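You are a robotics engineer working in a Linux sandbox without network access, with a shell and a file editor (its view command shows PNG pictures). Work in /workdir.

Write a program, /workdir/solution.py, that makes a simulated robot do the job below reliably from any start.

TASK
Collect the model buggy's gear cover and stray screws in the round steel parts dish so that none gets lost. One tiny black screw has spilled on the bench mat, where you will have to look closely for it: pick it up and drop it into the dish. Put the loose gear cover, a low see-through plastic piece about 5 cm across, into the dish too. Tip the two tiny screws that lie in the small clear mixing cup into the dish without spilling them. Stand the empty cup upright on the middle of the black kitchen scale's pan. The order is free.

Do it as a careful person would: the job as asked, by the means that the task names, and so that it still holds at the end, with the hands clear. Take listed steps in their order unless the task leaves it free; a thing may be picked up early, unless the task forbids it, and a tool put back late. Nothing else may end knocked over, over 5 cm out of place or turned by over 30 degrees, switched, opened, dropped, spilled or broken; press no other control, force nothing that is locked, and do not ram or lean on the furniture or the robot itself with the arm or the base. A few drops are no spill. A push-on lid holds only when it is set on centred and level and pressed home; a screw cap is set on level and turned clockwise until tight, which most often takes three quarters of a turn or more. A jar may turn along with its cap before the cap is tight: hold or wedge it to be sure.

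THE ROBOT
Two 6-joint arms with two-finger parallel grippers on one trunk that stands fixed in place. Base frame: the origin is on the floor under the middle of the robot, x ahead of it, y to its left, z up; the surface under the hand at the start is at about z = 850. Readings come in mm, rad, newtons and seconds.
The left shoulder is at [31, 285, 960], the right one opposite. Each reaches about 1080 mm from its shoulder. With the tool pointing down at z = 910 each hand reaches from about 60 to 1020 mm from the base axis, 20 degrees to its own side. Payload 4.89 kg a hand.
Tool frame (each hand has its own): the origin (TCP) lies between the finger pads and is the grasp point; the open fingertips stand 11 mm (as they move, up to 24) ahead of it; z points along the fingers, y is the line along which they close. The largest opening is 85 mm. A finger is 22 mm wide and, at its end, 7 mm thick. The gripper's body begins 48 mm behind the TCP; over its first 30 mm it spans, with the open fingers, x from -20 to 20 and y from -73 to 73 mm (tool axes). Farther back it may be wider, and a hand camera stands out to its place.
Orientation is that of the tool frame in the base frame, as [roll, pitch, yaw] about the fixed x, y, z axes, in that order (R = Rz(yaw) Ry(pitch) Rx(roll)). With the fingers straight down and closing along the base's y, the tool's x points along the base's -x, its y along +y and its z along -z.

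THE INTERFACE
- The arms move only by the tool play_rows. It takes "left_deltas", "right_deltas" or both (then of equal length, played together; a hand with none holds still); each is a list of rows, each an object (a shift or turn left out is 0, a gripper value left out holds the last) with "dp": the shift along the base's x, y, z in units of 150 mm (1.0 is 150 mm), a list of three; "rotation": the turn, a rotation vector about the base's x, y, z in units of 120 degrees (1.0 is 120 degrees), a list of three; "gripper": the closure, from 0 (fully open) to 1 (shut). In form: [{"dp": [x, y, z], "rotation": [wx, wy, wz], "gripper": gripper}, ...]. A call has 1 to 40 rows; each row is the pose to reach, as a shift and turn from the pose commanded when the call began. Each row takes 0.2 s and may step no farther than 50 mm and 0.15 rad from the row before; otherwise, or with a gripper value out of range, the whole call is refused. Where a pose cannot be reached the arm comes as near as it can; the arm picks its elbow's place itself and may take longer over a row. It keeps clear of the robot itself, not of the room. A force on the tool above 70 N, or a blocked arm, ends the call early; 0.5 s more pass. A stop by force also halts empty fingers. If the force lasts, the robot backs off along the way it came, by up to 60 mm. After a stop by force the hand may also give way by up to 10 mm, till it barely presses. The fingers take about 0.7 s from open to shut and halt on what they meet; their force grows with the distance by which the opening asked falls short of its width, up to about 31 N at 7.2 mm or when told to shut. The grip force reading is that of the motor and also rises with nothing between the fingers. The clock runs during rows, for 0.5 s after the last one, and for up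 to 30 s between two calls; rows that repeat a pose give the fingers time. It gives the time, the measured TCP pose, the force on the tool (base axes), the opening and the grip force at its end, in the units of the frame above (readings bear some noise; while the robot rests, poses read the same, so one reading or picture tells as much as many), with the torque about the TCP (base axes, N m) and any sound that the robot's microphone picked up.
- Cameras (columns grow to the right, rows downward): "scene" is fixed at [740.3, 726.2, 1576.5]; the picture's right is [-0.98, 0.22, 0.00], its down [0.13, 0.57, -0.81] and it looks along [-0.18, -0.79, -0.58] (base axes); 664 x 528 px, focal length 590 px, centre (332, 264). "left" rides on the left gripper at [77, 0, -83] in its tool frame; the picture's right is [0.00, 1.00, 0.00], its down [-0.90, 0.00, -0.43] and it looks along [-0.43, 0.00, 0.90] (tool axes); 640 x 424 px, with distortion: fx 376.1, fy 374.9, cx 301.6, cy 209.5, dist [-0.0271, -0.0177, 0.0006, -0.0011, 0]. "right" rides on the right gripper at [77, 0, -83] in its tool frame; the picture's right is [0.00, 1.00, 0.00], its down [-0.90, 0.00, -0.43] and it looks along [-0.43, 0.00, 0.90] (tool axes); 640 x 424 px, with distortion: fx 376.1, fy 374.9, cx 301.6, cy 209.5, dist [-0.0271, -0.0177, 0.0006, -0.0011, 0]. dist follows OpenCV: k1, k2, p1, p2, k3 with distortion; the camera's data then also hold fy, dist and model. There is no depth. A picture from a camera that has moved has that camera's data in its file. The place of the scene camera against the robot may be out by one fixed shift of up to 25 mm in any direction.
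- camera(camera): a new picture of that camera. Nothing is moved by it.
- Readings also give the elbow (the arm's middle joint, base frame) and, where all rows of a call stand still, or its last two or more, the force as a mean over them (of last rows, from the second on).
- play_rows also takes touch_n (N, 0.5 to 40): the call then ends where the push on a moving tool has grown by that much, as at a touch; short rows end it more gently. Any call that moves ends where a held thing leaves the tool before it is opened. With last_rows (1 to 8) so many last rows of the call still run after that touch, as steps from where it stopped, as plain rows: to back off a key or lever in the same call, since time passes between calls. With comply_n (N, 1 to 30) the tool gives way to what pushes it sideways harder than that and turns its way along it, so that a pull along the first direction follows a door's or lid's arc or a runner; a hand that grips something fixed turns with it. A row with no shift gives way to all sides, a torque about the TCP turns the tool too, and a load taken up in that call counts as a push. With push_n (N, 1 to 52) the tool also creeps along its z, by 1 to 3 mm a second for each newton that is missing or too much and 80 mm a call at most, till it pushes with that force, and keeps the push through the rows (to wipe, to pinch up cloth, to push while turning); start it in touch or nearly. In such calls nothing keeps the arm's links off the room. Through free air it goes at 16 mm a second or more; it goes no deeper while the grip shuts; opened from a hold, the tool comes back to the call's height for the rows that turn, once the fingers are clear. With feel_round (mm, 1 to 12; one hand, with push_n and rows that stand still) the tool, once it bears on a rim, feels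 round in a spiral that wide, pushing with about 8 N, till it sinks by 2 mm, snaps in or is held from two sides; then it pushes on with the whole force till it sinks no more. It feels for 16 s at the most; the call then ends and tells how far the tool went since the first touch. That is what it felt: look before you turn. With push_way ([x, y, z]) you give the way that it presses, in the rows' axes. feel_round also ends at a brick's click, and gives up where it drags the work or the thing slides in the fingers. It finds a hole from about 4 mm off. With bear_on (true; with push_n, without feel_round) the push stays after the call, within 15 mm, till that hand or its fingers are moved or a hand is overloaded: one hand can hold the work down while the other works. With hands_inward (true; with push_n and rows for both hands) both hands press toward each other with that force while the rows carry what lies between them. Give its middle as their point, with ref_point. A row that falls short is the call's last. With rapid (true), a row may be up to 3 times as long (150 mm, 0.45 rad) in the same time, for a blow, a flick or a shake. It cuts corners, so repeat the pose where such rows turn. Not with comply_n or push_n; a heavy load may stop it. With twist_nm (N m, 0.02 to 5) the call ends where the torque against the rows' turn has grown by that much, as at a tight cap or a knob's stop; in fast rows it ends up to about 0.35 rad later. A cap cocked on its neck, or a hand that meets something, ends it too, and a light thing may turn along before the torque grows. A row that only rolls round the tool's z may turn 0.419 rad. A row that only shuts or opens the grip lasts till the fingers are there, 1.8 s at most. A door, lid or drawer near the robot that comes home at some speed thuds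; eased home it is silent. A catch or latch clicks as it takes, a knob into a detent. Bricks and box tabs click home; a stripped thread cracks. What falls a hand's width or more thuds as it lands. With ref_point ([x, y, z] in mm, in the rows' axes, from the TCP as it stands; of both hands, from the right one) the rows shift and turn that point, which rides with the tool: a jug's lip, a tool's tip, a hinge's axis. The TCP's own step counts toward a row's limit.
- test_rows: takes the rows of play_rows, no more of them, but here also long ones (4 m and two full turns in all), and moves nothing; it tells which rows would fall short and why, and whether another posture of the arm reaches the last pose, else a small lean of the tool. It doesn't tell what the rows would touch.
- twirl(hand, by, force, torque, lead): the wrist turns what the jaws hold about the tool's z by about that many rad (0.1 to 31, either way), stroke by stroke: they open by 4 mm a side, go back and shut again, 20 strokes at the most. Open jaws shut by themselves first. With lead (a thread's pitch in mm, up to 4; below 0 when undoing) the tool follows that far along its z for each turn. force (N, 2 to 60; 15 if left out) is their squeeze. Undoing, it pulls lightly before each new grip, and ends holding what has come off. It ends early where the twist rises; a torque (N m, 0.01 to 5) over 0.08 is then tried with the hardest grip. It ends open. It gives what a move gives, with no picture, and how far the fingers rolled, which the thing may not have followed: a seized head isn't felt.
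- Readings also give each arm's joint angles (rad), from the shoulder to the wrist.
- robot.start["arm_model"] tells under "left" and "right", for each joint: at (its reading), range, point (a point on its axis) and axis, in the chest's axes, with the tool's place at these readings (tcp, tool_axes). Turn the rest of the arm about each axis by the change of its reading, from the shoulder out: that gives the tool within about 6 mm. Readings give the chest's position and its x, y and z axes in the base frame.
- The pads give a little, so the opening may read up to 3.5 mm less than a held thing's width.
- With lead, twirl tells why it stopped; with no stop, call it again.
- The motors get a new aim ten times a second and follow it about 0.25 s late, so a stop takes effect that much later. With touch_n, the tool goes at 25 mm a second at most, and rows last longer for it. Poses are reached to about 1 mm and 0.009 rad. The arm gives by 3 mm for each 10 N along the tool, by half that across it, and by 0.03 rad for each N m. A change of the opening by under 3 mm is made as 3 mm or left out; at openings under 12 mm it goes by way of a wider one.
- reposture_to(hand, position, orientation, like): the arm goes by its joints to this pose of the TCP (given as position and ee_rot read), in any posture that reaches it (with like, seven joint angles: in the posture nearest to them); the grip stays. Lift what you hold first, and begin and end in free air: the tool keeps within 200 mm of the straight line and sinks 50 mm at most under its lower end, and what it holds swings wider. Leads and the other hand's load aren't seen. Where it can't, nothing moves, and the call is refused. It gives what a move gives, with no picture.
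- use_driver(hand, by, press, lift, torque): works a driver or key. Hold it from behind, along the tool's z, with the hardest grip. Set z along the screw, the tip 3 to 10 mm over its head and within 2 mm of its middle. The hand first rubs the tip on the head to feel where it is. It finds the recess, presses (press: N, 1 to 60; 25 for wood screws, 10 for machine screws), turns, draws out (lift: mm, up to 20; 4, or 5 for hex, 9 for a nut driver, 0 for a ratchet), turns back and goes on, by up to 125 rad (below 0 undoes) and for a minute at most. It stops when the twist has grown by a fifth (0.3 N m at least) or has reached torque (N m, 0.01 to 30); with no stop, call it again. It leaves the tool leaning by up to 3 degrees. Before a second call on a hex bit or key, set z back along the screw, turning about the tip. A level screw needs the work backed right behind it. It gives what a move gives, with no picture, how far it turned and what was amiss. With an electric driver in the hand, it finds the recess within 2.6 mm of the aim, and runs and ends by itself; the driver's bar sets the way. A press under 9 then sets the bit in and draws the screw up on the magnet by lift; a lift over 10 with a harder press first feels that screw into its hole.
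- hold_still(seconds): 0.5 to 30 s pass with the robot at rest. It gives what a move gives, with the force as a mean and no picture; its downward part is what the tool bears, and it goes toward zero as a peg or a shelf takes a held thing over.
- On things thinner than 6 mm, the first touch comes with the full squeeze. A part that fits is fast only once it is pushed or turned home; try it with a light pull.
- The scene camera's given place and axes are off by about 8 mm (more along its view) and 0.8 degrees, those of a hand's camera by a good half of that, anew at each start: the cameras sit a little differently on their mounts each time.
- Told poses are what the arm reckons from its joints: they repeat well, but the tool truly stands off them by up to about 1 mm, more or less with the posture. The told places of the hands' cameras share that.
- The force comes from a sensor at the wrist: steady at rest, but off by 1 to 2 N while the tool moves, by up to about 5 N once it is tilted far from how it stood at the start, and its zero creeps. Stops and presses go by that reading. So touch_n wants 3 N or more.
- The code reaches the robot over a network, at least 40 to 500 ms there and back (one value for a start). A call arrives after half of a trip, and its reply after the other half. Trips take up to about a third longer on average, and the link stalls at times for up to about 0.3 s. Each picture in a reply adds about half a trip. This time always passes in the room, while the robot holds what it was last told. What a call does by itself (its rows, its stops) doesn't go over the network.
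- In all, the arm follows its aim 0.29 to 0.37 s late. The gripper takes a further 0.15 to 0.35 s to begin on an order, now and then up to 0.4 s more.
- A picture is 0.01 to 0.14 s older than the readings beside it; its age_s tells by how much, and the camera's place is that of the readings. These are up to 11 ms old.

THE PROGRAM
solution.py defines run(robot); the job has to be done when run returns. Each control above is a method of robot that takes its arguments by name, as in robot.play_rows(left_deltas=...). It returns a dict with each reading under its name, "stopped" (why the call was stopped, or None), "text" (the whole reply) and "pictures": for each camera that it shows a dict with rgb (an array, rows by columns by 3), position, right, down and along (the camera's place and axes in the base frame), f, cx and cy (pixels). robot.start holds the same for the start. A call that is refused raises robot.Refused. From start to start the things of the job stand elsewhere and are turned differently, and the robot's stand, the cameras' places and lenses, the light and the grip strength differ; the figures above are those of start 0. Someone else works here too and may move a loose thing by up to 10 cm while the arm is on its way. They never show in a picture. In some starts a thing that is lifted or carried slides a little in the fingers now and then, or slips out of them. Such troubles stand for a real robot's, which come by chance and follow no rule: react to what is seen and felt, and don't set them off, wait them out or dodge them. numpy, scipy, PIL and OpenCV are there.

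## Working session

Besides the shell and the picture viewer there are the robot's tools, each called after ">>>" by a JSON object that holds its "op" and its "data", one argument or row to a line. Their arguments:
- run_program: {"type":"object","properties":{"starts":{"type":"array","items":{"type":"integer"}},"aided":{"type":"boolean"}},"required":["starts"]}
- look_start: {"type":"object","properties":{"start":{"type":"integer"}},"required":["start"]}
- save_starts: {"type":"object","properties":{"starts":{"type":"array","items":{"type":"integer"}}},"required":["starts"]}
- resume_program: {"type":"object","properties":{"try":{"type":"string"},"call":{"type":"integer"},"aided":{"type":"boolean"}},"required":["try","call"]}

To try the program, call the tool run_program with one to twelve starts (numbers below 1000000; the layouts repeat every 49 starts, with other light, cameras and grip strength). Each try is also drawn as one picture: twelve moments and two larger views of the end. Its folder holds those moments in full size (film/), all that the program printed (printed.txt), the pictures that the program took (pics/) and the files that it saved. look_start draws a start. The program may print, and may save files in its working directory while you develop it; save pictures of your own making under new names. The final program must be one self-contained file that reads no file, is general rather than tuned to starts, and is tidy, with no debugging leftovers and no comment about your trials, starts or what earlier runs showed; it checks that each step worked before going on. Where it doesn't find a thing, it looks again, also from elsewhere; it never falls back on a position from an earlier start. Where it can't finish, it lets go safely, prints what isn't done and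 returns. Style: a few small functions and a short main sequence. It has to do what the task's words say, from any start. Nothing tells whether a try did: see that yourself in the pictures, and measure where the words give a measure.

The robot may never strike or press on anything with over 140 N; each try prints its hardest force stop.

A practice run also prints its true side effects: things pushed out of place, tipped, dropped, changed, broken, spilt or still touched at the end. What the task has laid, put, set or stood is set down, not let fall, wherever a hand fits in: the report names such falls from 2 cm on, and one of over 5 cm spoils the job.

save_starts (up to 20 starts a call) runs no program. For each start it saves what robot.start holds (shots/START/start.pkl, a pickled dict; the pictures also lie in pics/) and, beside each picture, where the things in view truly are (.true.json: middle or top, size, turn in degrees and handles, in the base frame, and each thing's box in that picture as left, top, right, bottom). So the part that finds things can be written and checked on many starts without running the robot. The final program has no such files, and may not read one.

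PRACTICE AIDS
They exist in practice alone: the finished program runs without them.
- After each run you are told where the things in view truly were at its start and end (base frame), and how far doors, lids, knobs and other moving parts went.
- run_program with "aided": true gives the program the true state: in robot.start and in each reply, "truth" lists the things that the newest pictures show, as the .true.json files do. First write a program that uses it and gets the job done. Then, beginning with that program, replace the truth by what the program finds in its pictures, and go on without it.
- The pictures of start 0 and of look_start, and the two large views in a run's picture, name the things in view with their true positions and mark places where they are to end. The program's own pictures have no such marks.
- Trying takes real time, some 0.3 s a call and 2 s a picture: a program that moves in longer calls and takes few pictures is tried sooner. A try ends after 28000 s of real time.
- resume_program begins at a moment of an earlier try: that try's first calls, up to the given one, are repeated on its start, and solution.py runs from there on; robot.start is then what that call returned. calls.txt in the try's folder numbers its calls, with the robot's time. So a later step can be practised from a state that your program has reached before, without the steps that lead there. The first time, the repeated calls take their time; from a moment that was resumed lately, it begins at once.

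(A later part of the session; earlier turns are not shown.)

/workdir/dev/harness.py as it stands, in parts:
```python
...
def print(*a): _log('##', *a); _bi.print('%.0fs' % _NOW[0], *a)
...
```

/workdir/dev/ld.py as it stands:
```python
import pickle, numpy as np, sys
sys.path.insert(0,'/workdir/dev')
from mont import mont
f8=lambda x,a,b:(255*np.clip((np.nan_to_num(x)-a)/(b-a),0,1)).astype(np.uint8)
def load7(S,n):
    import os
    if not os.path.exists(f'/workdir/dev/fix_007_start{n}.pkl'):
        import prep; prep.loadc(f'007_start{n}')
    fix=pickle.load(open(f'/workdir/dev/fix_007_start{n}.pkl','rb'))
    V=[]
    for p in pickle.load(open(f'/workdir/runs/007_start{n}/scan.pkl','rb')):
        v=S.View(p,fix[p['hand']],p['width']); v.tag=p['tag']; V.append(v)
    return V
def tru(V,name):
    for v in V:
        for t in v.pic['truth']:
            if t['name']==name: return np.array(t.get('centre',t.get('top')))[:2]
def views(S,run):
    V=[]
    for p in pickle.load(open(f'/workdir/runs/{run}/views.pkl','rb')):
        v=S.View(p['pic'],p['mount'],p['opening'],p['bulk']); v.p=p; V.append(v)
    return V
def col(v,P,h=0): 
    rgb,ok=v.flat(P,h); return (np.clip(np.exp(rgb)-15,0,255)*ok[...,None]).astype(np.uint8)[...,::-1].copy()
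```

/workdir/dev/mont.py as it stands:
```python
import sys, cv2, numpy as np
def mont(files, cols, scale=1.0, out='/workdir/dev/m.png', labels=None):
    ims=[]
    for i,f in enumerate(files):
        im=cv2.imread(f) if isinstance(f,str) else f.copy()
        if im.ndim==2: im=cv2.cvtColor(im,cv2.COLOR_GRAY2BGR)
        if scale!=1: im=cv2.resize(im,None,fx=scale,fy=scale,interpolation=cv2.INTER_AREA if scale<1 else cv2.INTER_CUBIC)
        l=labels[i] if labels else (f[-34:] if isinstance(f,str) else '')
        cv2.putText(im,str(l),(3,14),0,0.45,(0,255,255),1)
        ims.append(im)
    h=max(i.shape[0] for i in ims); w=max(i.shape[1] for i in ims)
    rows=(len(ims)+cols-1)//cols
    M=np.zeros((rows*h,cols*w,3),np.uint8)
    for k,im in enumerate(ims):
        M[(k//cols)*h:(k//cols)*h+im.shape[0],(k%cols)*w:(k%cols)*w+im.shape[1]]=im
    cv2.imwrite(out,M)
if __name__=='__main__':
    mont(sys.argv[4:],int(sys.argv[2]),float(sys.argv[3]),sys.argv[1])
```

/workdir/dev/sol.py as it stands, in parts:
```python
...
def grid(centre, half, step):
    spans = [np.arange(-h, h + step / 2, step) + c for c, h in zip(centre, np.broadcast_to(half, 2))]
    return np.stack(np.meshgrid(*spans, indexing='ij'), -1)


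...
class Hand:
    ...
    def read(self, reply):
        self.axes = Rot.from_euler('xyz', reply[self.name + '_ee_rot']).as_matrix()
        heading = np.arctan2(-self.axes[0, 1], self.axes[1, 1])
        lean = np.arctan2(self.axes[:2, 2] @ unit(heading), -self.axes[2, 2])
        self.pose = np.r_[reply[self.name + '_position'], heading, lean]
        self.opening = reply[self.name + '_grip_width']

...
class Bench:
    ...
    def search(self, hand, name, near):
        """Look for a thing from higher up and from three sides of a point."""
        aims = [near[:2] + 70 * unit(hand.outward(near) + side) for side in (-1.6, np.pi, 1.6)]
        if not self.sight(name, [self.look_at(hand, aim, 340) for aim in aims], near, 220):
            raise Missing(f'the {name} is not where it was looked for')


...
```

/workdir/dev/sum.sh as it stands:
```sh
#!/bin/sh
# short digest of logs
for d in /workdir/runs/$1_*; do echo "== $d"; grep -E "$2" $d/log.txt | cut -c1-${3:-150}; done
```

>>> {"op": "run_program", "data": {
  "starts": [49,50,53,57],
  "aided": true
}}

```text
start 49: the program ran to its end; ended at 1038 s after 666 calls; force stops 0; side effects: none; picture: runs/015_start49/film.png
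truly, at the start (base frame, mm): steel parts dish middle [593.0, -108.0, 871.0], turned -27.0 degrees; clear gear cover middle [957.0, -35.0, 858.0], turned -21.0 degrees; mixing cup middle [410.0, 52.0, 878.0], turned 170.0 degrees; kitchen scale pan top [508.0, 190.0, 868.0], turned -90.0 degrees; kitchen scale middle [490.0, 190.0, 859.0], turned -90.0 degrees; kitchen scale tare button middle [404.0, 135.0, 869.0], slid to -0.0 (shut 0.0, open 2.0); ribbed front wheel middle [688.0, 248.0, 877.0], turned -3.0 degrees; steering knuckle middle [688.0, 241.0, 877.0], turned to -0.0 degrees (shut -25.0, open 25.0); front suspension arm middle [686.0, 214.0, 875.0], turned to -0.1 degrees (shut -2.0, open 11.0); tie rod middle [702.0, 218.0, 877.0], slid to -0.0 (shut -7.0, open 7.0); front suspension arm middle [688.0, 137.0, 875.0], turned to -0.1 degrees (shut -2.0, open 11.0); steering bellcrank middle [714.0, 186.0, 872.0], turned to -0.0 degrees (shut -25.0, open 25.0); steering knuckle middle [690.0, 109.0, 877.0], turned to -0.0 degrees (shut -25.0, open 25.0); tie rod middle [705.0, 132.0, 877.0], slid to -0.0 (shut -7.0, open 7.0); steering bellcrank middle [715.0, 166.0, 872.0], turned to -0.0 degrees (shut -25.0, open 25.0); ribbed front wheel middle [690.0, 100.0, 877.0], turned 0.0 degrees
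truly, at the end (base frame, mm): steel parts dish middle [593.0, -108.0, 871.0], turned -27.0 degrees; clear gear cover middle [602.0, -92.0, 875.0], turned -4.0 degrees; mixing cup middle [507.0, 191.0, 896.0], turned 157.0 degrees; kitchen scale pan top [508.0, 190.0, 868.0], turned -90.0 degrees
truly, parts that move: kitchen scale tare button slides from 0 (shut) to 2 (open) mm: -0 at the start, -0 to -0 on the way, -0 at the end; steering knuckle turns from -25 (shut) to 25 (open) degrees: -0 at the start, -0 to -0 on the way, -0 at the end; front suspension arm turns from -2 (shut) to 11 (open) degrees: -0.1 at the start, -0.1 to -0.1 on the way, -0.1 at the end; tie rod slides from -7 (shut) to 7 (open) mm: -0 at the start, -0 to -0 on the way, -0 at the end; front suspension arm turns from -2 (shut) to 11 (open) degrees: -0.1 at the start, -0.1 to -0.1 on the way, -0.1 at the end; steering bellcrank turns from -25 (shut) to 25 (open) degrees: -0 at the start, -0 to -0 on the way, -0 at the end; steering knuckle turns from -25 (shut) to 25 (open) degrees: -0 at the start, -0 to -0 on the way, -0 at the end; steering bellcrank turns from -25 (shut) to 25 (open) degrees: -0 at the start, -0 to -0 on the way, -0 at the end
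274s collect_cover: the cover is not seen in the dish
304s collect_cover: the cover is not where it was looked for
393s collect_cover: the cover is not where it was looked for
482s collect_cover: the cover is not where it was looked for
573s collect_cover: the cover is not where it was looked for
664s collect_cover: the cover is not where it was looked for
757s collect_cover: the cover is not where it was looked for
848s collect_cover: the cover is not where it was looked for
939s collect_cover: the cover is not where it was looked for
1034s collect_cover: the cover is not where it was looked for
1034s Not done: collect_cover.
end 1038s 273 pics

start 50: the program ran to its end; ended at 375 s after 160 calls; force stops 0; side effects: none; picture: runs/015_start50/film.png
truly, at the start (base frame, mm): steel parts dish middle [441.0, -257.0, 871.0], turned -23.0 degrees; clear gear cover middle [949.0, -1.0, 858.0], turned -74.0 degrees; mixing cup middle [501.0, -21.0, 878.0], turned -40.0 degrees; kitchen scale pan top [458.0, 290.0, 868.0], turned -90.0 degrees; kitchen scale tare button middle [354.0, 235.0, 869.0], slid to -0.0 (shut 0.0, open 2.0); kitchen scale middle [440.0, 290.0, 859.0], turned -90.0 degrees; ribbed front wheel middle [640.0, 200.0, 877.0], turned 0.0 degrees; front suspension arm middle [638.0, 237.0, 875.0], turned to -0.1 degrees (shut -2.0, open 11.0); tie rod middle [655.0, 232.0, 877.0], slid to -0.0 (shut -7.0, open 7.0); battery pack middle [615.0, -280.0, 858.0], turned -10.0 degrees; steering rack middle [652.0, 276.0, 870.0], slid to -0.0 (shut -7.0, open 7.0); front suspension arm middle [636.0, 314.0, 875.0], turned to -0.1 degrees (shut -2.0, open 11.0); drag link middle [678.0, 258.0, 879.0], slid to -0.0 (shut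 -6.0, open 6.0); battery pack middle [610.0, -210.0, 858.0], turned -102.0 degrees; steering bellcrank middle [665.0, 266.0, 872.0], turned to -0.0 degrees (shut -25.0, open 25.0); steering bellcrank middle [664.0, 286.0, 872.0], turned to -0.0 degrees (shut -25.0, open 25.0)
truly, at the end (base frame, mm): motor screw middle [450.0, -280.0, 866.0], turned -42.0 degrees; steel parts dish middle [441.0, -257.0, 871.0], turned -23.0 degrees; clear gear cover middle [446.0, -244.0, 873.0], turned -49.0 degrees; mixing cup middle [459.0, 291.0, 896.0], turned -18.0 degrees; kitchen scale pan top [458.0, 290.0, 868.0], turned -90.0 degrees
truly, parts that move: kitchen scale tare button slides from 0 (shut) to 2 (open) mm: -0 at the start, -0 to -0 on the way, -0 at the end; front suspension arm turns from -2 (shut) to 11 (open) degrees: -0.1 at the start, -0.1 to -0.1 on the way, -0.1 at the end; tie rod slides from -7 (shut) to 7 (open) mm: -0 at the start, -0 to -0 on the way, -0 at the end; steering rack slides from -7 (shut) to 7 (open) mm: -0 at the start, -0 to -0 on the way, -0 at the end; front suspension arm turns from -2 (shut) to 11 (open) degrees: -0.1 at the start, -0.1 to -0.1 on the way, -0.1 at the end; drag link slides from -6 (shut) to 6 (open) mm: -0 at the start, -0 to -0 on the way, -0 at the end; steering bellcrank turns from -25 (shut) to 25 (open) degrees: -0 at the start, -0 to -0 on the way, -0 at the end; steering bellcrank turns from -25 (shut) to 25 (open) degrees: -0 at the start, -0 to -0 on the way, -0 at the end
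145s collect_screw: the fingers have no sound hold of the screw
end 375s 42 pics

start 53: the program ran to its end; ended at 285 s after 157 calls; force stops 0; side effects: none; picture: runs/015_start53/film.png
truly, at the start (base frame, mm): steel parts dish middle [543.0, -310.0, 871.0], turned 27.0 degrees; clear gear cover middle [892.0, -145.0, 858.0], turned 111.0 degrees; mixing cup middle [550.0, 5.0, 878.0], turned 87.0 degrees; kitchen scale pan top [558.0, 190.0, 868.0], turned -90.0 degrees; kitchen scale tare button middle [454.0, 135.0, 869.0], slid to -0.0 (shut 0.0, open 2.0); battery pack middle [710.0, -310.0, 858.0], turned -102.0 degrees; battery pack middle [715.0, -380.0, 858.0], turned -10.0 degrees
truly, at the end (base frame, mm): steel parts dish middle [543.0, -310.0, 871.0], turned 27.0 degrees; clear gear cover middle [538.0, -300.0, 873.0], turned 156.0 degrees; mixing cup middle [559.0, 191.0, 896.0], turned 98.0 degrees; kitchen scale pan top [558.0, 190.0, 868.0], turned -90.0 degrees
truly, parts that move: kitchen scale tare button slides from 0 (shut) to 2 (open) mm: -0 at the start, -0 to -0 on the way, -0 at the end; servo tester switch slides from 0 (shut) to 8 (open) mm: 0 at the start, 0 to 0 on the way, 0 at the end; servo tester knob turns from -70 (shut) to 70 (open) degrees: -0 at the start, -0 to -0 on the way, -0 at the end; front suspension arm turns from -2 (shut) to 11 (open) degrees: -0.1 at the start, -0.1 to -0.1 on the way, -0.1 at the end; tie rod slides from -7 (shut) to 7 (open) mm: -0 at the start, -0 to -0 on the way, -0 at the end; steering bellcrank turns from -25 (shut) to 25 (open) degrees: -0 at the start, -0 to -0 on the way, -0 at the end; steering rack slides from -7 (shut) to 7 (open)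 mm: -0 at the start, -0 to -0 on the way, -0 at the end; steering bellcrank turns from -25 (shut) to 25 (open) degrees: -0 at the start, -0 to -0 on the way, -0 at the end
end 285s 44 pics

start 57: the program ran to its end; ended at 493 s after 264 calls; force stops 0; side effects: none; picture: runs/015_start57/film.png
truly, at the start (base frame, mm): steel parts dish middle [646.0, -195.0, 871.0], turned -172.0 degrees; clear gear cover middle [1002.0, 22.0, 858.0], turned 53.0 degrees; mixing cup middle [691.0, 35.0, 878.0], turned -95.0 degrees; kitchen scale pan top [608.0, 190.0, 868.0], turned -90.0 degrees; kitchen scale tare button middle [504.0, 135.0, 869.0], slid to -0.0 (shut 0.0, open 2.0); kitchen scale middle [590.0, 190.0, 859.0], turned -90.0 degrees
truly, at the end (base frame, mm): steel parts dish middle [646.0, -195.0, 871.0], turned -172.0 degrees; clear gear cover middle [1045.0, 3.0, 859.0], turned 109.0 degrees; mixing cup middle [607.0, 190.0, 896.0], turned -82.0 degrees; kitchen scale pan top [608.0, 190.0, 868.0], turned -90.0 degrees; hex driver middle [1168.0, -27.0, 922.0], turned -90.0 degrees; hex driver middle [1172.0, 5.0, 922.0], turned -90.0 degrees; spiked rear wheel middle [967.0, 105.0, 880.0], turned 0.0 degrees; hex driver middle [1172.0, -55.0, 922.0], turned -90.0 degrees; hex driver middle [1172.0, -85.0, 922.0], turned -90.0 degrees; body clip middle [985.0, -54.0, 850.0], turned 169.0 degrees; rear suspension arm middle [959.0, 133.0, 878.0], turned to -0.0 degrees (shut -2.0, open 11.0); body clip middle [970.0, -60.0, 850.0], turned 165.0 degrees; antenna tube middle [907.0, 61.0, 852.0], turned -111.0 degrees; pinion gear middle [892.0, -6.0, 854.0], turned 110.0 degrees; driver block middle [1170.0, -40.0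, 876.0], turned -90.0 degrees; motor plate middle [989.0, 198.0, 889.0], turned to -0.0 degrees (shut -2.0, open 2.0)
truly, parts that move: kitchen scale tare button slides from 0 (shut) to 2 (open) mm: -0 at the start, -0 to -0 on the way, -0 at the end; steering knuckle turns from -25 (shut) to 25 (open) degrees: -0 at the start, -0 to -0 on the way, -0 at the end; servo tester switch slides from 0 (shut) to 8 (open) mm: 0 at the start, 0 to 0 on the way, 0 at the end; servo tester knob turns from -70 (shut) to 70 (open) degrees: -0 at the start, -0 to -0 on the way, -0 at the end; front suspension arm turns from -2 (shut) to 11 (open) degrees: -0.1 at the start, -0.1 to -0.1 on the way, -0.1 at the end; tie rod slides from -7 (shut) to 7 (open) mm: -0 at the start, -0 to -0 on the way, -0 at the end; steering bellcrank turns from -25 (shut) to 25 (open) degrees: -0 at the start, -0 to -0 on the way, -0 at the end; front suspension arm turns from -2 (shut) to 11 (open) degrees: -0.1 at the start, -0.1 to -0.1 on the way, -0.1 at the end
258s collect_cover: the fingers have no sound hold of the cover
285s collect_cover: the cover slipped out of the fingers
309s collect_cover: the fingers have no sound hold of the cover
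333s collect_cover: the fingers have no sound hold of the cover
353s collect_cover: stopped in row 4 (left hand): the held thing left the tool; the commanded pose is now the measured one
371s collect_cover: stopped in row 4 (left hand): the held thing left the tool; the commanded pose is now the measured one
390s collect_cover: stopped in row 4 (left hand): the held thing left the tool; the commanded pose is now the measured one
409s collect_cover: stopped in row 3 (left hand): the held thing left the tool; the commanded pose is now the measured one
427s collect_cover: the fingers have no sound hold of the cover
482s collect_cover: the fingers have no sound hold of the cover
488s Not done: collect_cover.
end 493s 59 pics
```

```bash
cd /workdir; dev/sum.sh 015 "##|STOP|SOUND|short|grip (0|25|37|35) |cup lie|grip pose (screw|cover)|touch|find cover 1|cover in" 140 | grep -v "not where it was" | awk 'NR<130'
```

```text
== /workdir/runs/015_start49
 101.0 p26 grip pose screw right [821. -44. 875.  26.   0.] turn 0 [1, 1, 1, -11]
 110.3 p26 touch [821. -44. 869.  26.   0.] [821. -44. 874.  26.  -0.]
 113.6 p26 grip 0 4.5
 159.5 p31 grip 37 44.0
 195.8 p32 touch [505. 188. 891.  54.  50.] [504. 189. 902.  54.  50.]
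 218.5 p36 cup lie floor 18 0.57 [505.6 192.5   0. ] 0 err [-1.4  1.5] true {'tilt': 0, 'yaw': 157.0}
 229.2 p38 find cover 1 [952.  -34.    0.3] score 0.82 err [-5.  1.]
 229.2 p38 grip pose cover right [ 592. -108.  916.    0.    0.] turn -30 [8, 8, 8, 8]
 229.2 p38 grip pose cover right [946. -35. 877.  13.  16.] turn -10 [8, 8, 8, 8]
 238.1 p38 grip 25 33.9
 254.7 p39 touch [594. -99. 875.  30.  16.] [594. -99. 894.  31.  16.]
 263.5 p40 cover in dish False
 268.0 p41 cover in dish False
 273.6 p42 cover in dish False
 273.6 p42 ## collect_cover: the cover is not seen in the dish
 277.8 p43 cover in dish False
 282.2 p44 cover in dish False
 287.8 p45 cover in dish False
 292.1 p46 find cover 1 None score 0.30 err None
 381.7 p74 find cover 1 None score 0.48 err None
 470.2 p102 find cover 1 None score 0.48 err None
 561.1 p130 find cover 1 None score 0.47 err None
 652.9 p158 find cover 1 None score 0.47 err None
 745.5 p186 find cover 1 None score 0.47 err None
 836.2 p214 find cover 1 None score 0.48 err None
 927.3 p242 find cover 1 None score 0.47 err None
1022.6 p270 find cover 1 None score 0.48 err None
1034.2 p273 ## Not done: collect_cover.
== /workdir/runs/015_start50
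 130.0 p26 grip pose screw left [774.  54. 875. -27.   0.] turn 0 [1, 1, 1, -5]
 141.1 p26 touch [774.  54. 869. -27.   0.] [773.  54. 874. -27.   0.]
 144.8 p26 grip 0 6.1
 144.8 p26 ## collect_screw: the fingers have no sound hold of the screw
 159.6 p28 grip pose screw left [773.  54. 875.   3.   0.] turn 30 [1, 1, 1, -5]
 170.2 p28 touch [773.  54. 869.   3.   0.] [773.  54. 874.   2.  -0.]
 174.3 p28 grip 0 4.8
 241.5 p33 grip 37 44.0
 283.2 p34 touch [457. 286. 891.  61.  50.] [457. 287. 899.  61.  50.]
 310.8 p38 cup lie floor 18 0.63 [458.9 289.7   0. ] 0 err [-0.1 -1.3] true {'tilt': 0, 'yaw': -18.0}
 326.6 p40 find cover 1 [946.   -2.   -0.3] score 0.82 err [-3. -1.]
 326.6 p40 grip pose cover right [ 440. -260.  916.    3.    0.] turn -20 [8, 8, 8, 8]
 326.6 p40 grip pose cover right [940.  -5. 877.  25.  17.] turn 0 [8, 8, 8, 8]
 337.8 p40 grip 25 34.4
 359.0 p41 touch [ 427. -250.  875.   23.   17.] [ 427. -250.  890.   23.   18.]
 369.6 p42 cover in dish True
== /workdir/runs/015_start53
  97.6 p26 grip pose screw right [871. -46. 875.  25.   1.] turn 0 [1, 1, 1, -11]
 106.7 p26 touch [871. -46. 869.  25.   1.] [871. -46. 873.  25.   1.]
 109.6 p26 grip 0 4.9
 155.9 p31 grip 37 44.5
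 191.1 p32 touch [557. 188. 891.  51.  50.] [556. 188. 908.  51.  50.]
 212.1 p36 cup lie floor 18 0.58 [559.5 191.5   0. ] 0 err [0.5 0.5] true {'tilt': 0, 'yaw': 98.0}
 223.8 p38 find cover 1 None score 0.66 err None
 240.8 p42 find cover 1 [ 892.  -144.    -0.3] score 0.66 err [0. 1.]
 240.8 p42 grip pose cover right [ 542. -310.  916.    3.    0.] turn -10 [8, 8, 8, 8]
 240.8 p42 grip pose cover right [ 892. -144.  874.  -32.    0.] turn -50 [8, 8, 0, -18]
 255.4 p42 grip 25 35.0
 272.2 p43 touch [ 537. -298.  873.   13.    0.] [ 537. -298.  890.   13.    0.]
 280.2 p44 cover in dish True
== /workdir/runs/015_start57
 102.3 p26 grip pose screw right [927. -44. 877.  23.  11.] turn 0 [1, 1, -1, -7]
 111.2 p26 touch [927. -44. 871.  23.  11.] [927. -44. 877.  24.  12.]
 114.5 p26 grip 0 4.8
 162.2 p31 grip 37 44.0
 197.6 p32 touch [606. 188. 891.  48.  50.] [607. 188. 907.  48.  50.]
 220.3 p36 cup lie floor 18 0.59 [607.1 190.9   0. ] 0 err [0.1 0.9] true {'tilt': 0, 'yaw': -82.0}
 245.6 p39 find cover 1 [998.  22.  -1.] score 0.90 err [-4.  0.]
 245.6 p39 grip pose cover left [ 646. -196.  916.   -6.    0.] turn 40 [8, 8, 8, 8]
 245.6 p39 grip pose cover left [984.  18. 876.  17.  39.] turn 40 [7, 7, -6, -33]
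 257.5 p39 grip 25 25.6
 257.5 p39 ## collect_cover: the fingers have no sound hold of the cover
 261.7 p39 short [984.  17. 934.  17.  40.] [984.  18. 931.  17.  40.]
 267.8 p40 find cover 1 [1006.    32.    -1.3] score 0.91 err [-3.  1.]
 272.1 p41 find cover 1 [1004.   32.   -1.] score 0.89 err [-5.  1.]
 272.1 p41 grip pose cover left [ 646. -196.  916.   -6.    0.] turn 40 [8, 8, 8, 8]
 272.1 p41 grip pose cover left [994.  36. 877. -22.  28.] turn 0 [-5, -11, -23, -46]
 283.5 p41 grip 25 45.6
 285.2 p41 STOP stopped in row 4 (left hand): the held thing left the tool; the commanded pose is now the measured one [994.2, 36.1, 882.9] 
 285.2 p41 ## collect_cover: the cover slipped out of the fingers
 293.6 p42 find cover 1 [1012.   20.   -1.] score 0.83 err [-4.  0.]
 297.9 p43 find cover 1 [1008.    22.    -1.6] score 0.82 err [-8.  2.]
 297.9 p43 grip pose cover left [ 646. -196.  916.   -6.    0.] turn 40 [8, 8, 8, 8]
 297.9 p43 grip pose cover left [998.  26. 877. -23.  30.] turn 0 [-1, -7, -13, -25]
 309.3 p43 grip 25 24.8
 309.3 p43 ## collect_cover: the fingers have no sound hold of the cover
 317.9 p44 find cover 1 [1016.   14.   -1.] score 0.79 err [-7.  2.]
 322.1 p45 find cover 1 [1014.    14.    -1.3] score 0.78 err [-9.  2.]
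 322.1 p45 grip pose cover left [ 646. -196.  916.   -6.    0.] turn 40 [8, 8, 8, 8]
 322.1 p45 grip pose cover left [1003.   19.  877.  -23.   32.] turn 0 [4, -2, -8, -20]
 333.2 p45 grip 25 25.6
 333.2 p45 ## collect_cover: the fingers have no sound hold of the cover
 341.9 p46 find cover 1 [1016.    10.    -0.8] score 0.76 err [-9.  2.]
 341.9 p46 grip pose cover left [ 646. -196.  916.   -6.    0.] turn 40 [8, 8, 8, 8]
 341.9 p46 grip pose cover left [1005.   15.  877.  -23.   33.] turn 0 [7, 3, -9, -15]
 352.6 p46 STOP stopped in row 4 (left hand): the held thing left the tool; the commanded pose is now the measured one [1004.8, 14.9, 876.3]
 352.6 p46 ## collect_cover: stopped in row 4 (left hand): the held thing left the tool; the commanded pose is now the measured one
 361.1 p47 find cover 1 [1020.     8.    -0.5] score 0.73 err [-7.  3.]
 361.1 p47 grip pose cover left [ 646. -196.  916.   -6.    0.] turn 40 [8, 8, 8, 8]
 361.1 p47 grip pose cover left [1008.   13.  877.  -23.   34.] turn 0 [7, 7, -4, -16]
 371.4 p47 STOP stopped in row 4 (left hand): the held thing left the tool; the commanded pose is now the measured one [1009.2, 13.5, 877.5]
 371.4 p47 ## collect_cover: stopped in row 4 (left hand): the held thing left the tool; the commanded pose is now the measured one
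 379.6 p48 find cover 1 [1022.     8.    -0.5] score 0.70 err [-8.  3.]
 379.6 p48 grip pose cover left [ 646. -196.  916.   -6.    0.] turn 40 [8, 8, 8, 8]
 379.6 p48 grip pose cover left [1010.   13.  877.  -23.   36.] turn 0 [7, 7, -5, -17]
 389.8 p48 STOP stopped in row 4 (left hand): the held thing left the tool; the commanded pose is now the measured one [1010.0, 13.3, 876.4]
 389.8 p48 ## collect_cover: stopped in row 4 (left hand): the held thing left the tool; the commanded pose is now the measured one
 398.4 p49 find cover 1 [1028.     6.    -0.5] score 0.70 err [-8.  3.]
 398.4 p49 grip pose cover left [ 646. -196.  916.   -6.    0.] turn 40 [8, 8, 8, 8]
 398.4 p49 grip pose cover left [1015.   11.  877.  -23.   38.] turn 0 [7, 7, -1, -13]
 408.7 p49 STOP stopped in row 3 (left hand): the held thing left the tool; the commanded pose is now the measured one [1014.8, 11.2, 876.2]
 408.7 p49 ## collect_cover: stopped in row 3 (left hand): the held thing left the tool; the commanded pose is now the measured one
 417.1 p50 find cover 1 [1028.     6.    -0.5] score 0.66 err [-15.   6.]
 417.1 p50 grip pose cover left [ 646. -196.  916.   -6.    0.] turn 40 [8, 8, 8, 8]
 417.1 p50 grip pose cover left [1015.   11.  877.  -23.   38.] turn 0 [7, 7, -1, -13]
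 427.3 p50 grip 25 24.8
 427.3 p50 ## collect_cover: the fingers have no sound hold of the cover
 435.7 p51 find cover 1 None score 0.66 err None
 452.2 p55 find cover 1 None score 0.62 err None
 467.8 p59 find cover 1 [1034.     8.    -0.5] score 0.74 err [-9.  8.]
 467.8 p59 grip pose cover left [ 646. -196.  916.   -6.    0.] turn 40 [8, 8, 8, 8]
 467.8 p59 grip pose cover left [1021.   14.  876.  -23.   39.] turn 0 [7, 7, 4, -8]
 481.9 p59 grip 25 24.4
 481.9 p59 ## collect_cover: the fingers have no sound hold of the cover
 488.1 p59 ## Not done: collect_cover.
```

```bash
cd /workdir/dev; cat > t21.py <<'E'
import sol as S, numpy as np, re, cv2
from ld import *
ims=[];lab=[]
V=views(S,'015_start49'); L=open('/workdir/runs/015_start49/log.txt').read().split('\n')
for l in L:
    if 'cover in dish' in l and len(ims)<3:
        i=int(re.search(r' p(\d+) ',l).group(1))-1; ims.append(col(V[i],S.grid((593,-108),80,0.5),18)); lab.append(i)
V=views(S,'015_start57'); L=open('/workdir/runs/015_start57/log.txt').read().split('\n')
for l in L:
    if 'find cover 1' in l and len(ims)<10:
        i=int(re.search(r' p(\d+) ',l).group(1))-1; t=[t for t in V[i].p['truth'] if 'gear cover' in t['name']][0]; print(i,t)
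        ims.append(col(V[i],S.grid(t['centre'][:2],80,0.5),8)); lab.append(i)
mont(ims,5,1,labels=lab)
E
python3 t21.py
```

```text
38 {'name': 'clear gear cover', 'centre': [1002.0, 22.0, 858.0], 'size': [54.0, 46.0, 17.0], 'yaw': 53.0, 'tilt': 0, 'foot_top_z': [850.0, 867.0]}
39 {'name': 'clear gear cover', 'centre': [1009.0, 31.0, 859.0], 'size': [54.0, 46.0, 17.0], 'yaw': 41.0, 'tilt': 0, 'foot_top_z': [850.0, 867.0]}
40 {'name': 'clear gear cover', 'centre': [1009.0, 31.0, 859.0], 'size': [54.0, 46.0, 17.0], 'yaw': 41.0, 'tilt': 0, 'foot_top_z': [850.0, 867.0]}
41 {'name': 'clear gear cover', 'centre': [1016.0, 20.0, 859.0], 'size': [54.0, 46.0, 17.0], 'yaw': 58.0, 'tilt': 0, 'foot_top_z': [850.0, 867.0]}
42 {'name': 'clear gear cover', 'centre': [1016.0, 20.0, 859.0], 'size': [54.0, 46.0, 17.0], 'yaw': 58.0, 'tilt': 0, 'foot_top_z': [850.0, 867.0]}
43 {'name': 'clear gear cover', 'centre': [1023.0, 12.0, 859.0], 'size': [54.0, 46.0, 17.0], 'yaw': 84.0, 'tilt': 0, 'foot_top_z': [850.0, 867.0]}
44 {'name': 'clear gear cover', 'centre': [1023.0, 12.0, 859.0], 'size': [54.0, 46.0, 17.0], 'yaw': 84.0, 'tilt': 0, 'foot_top_z': [850.0, 867.0]}
```

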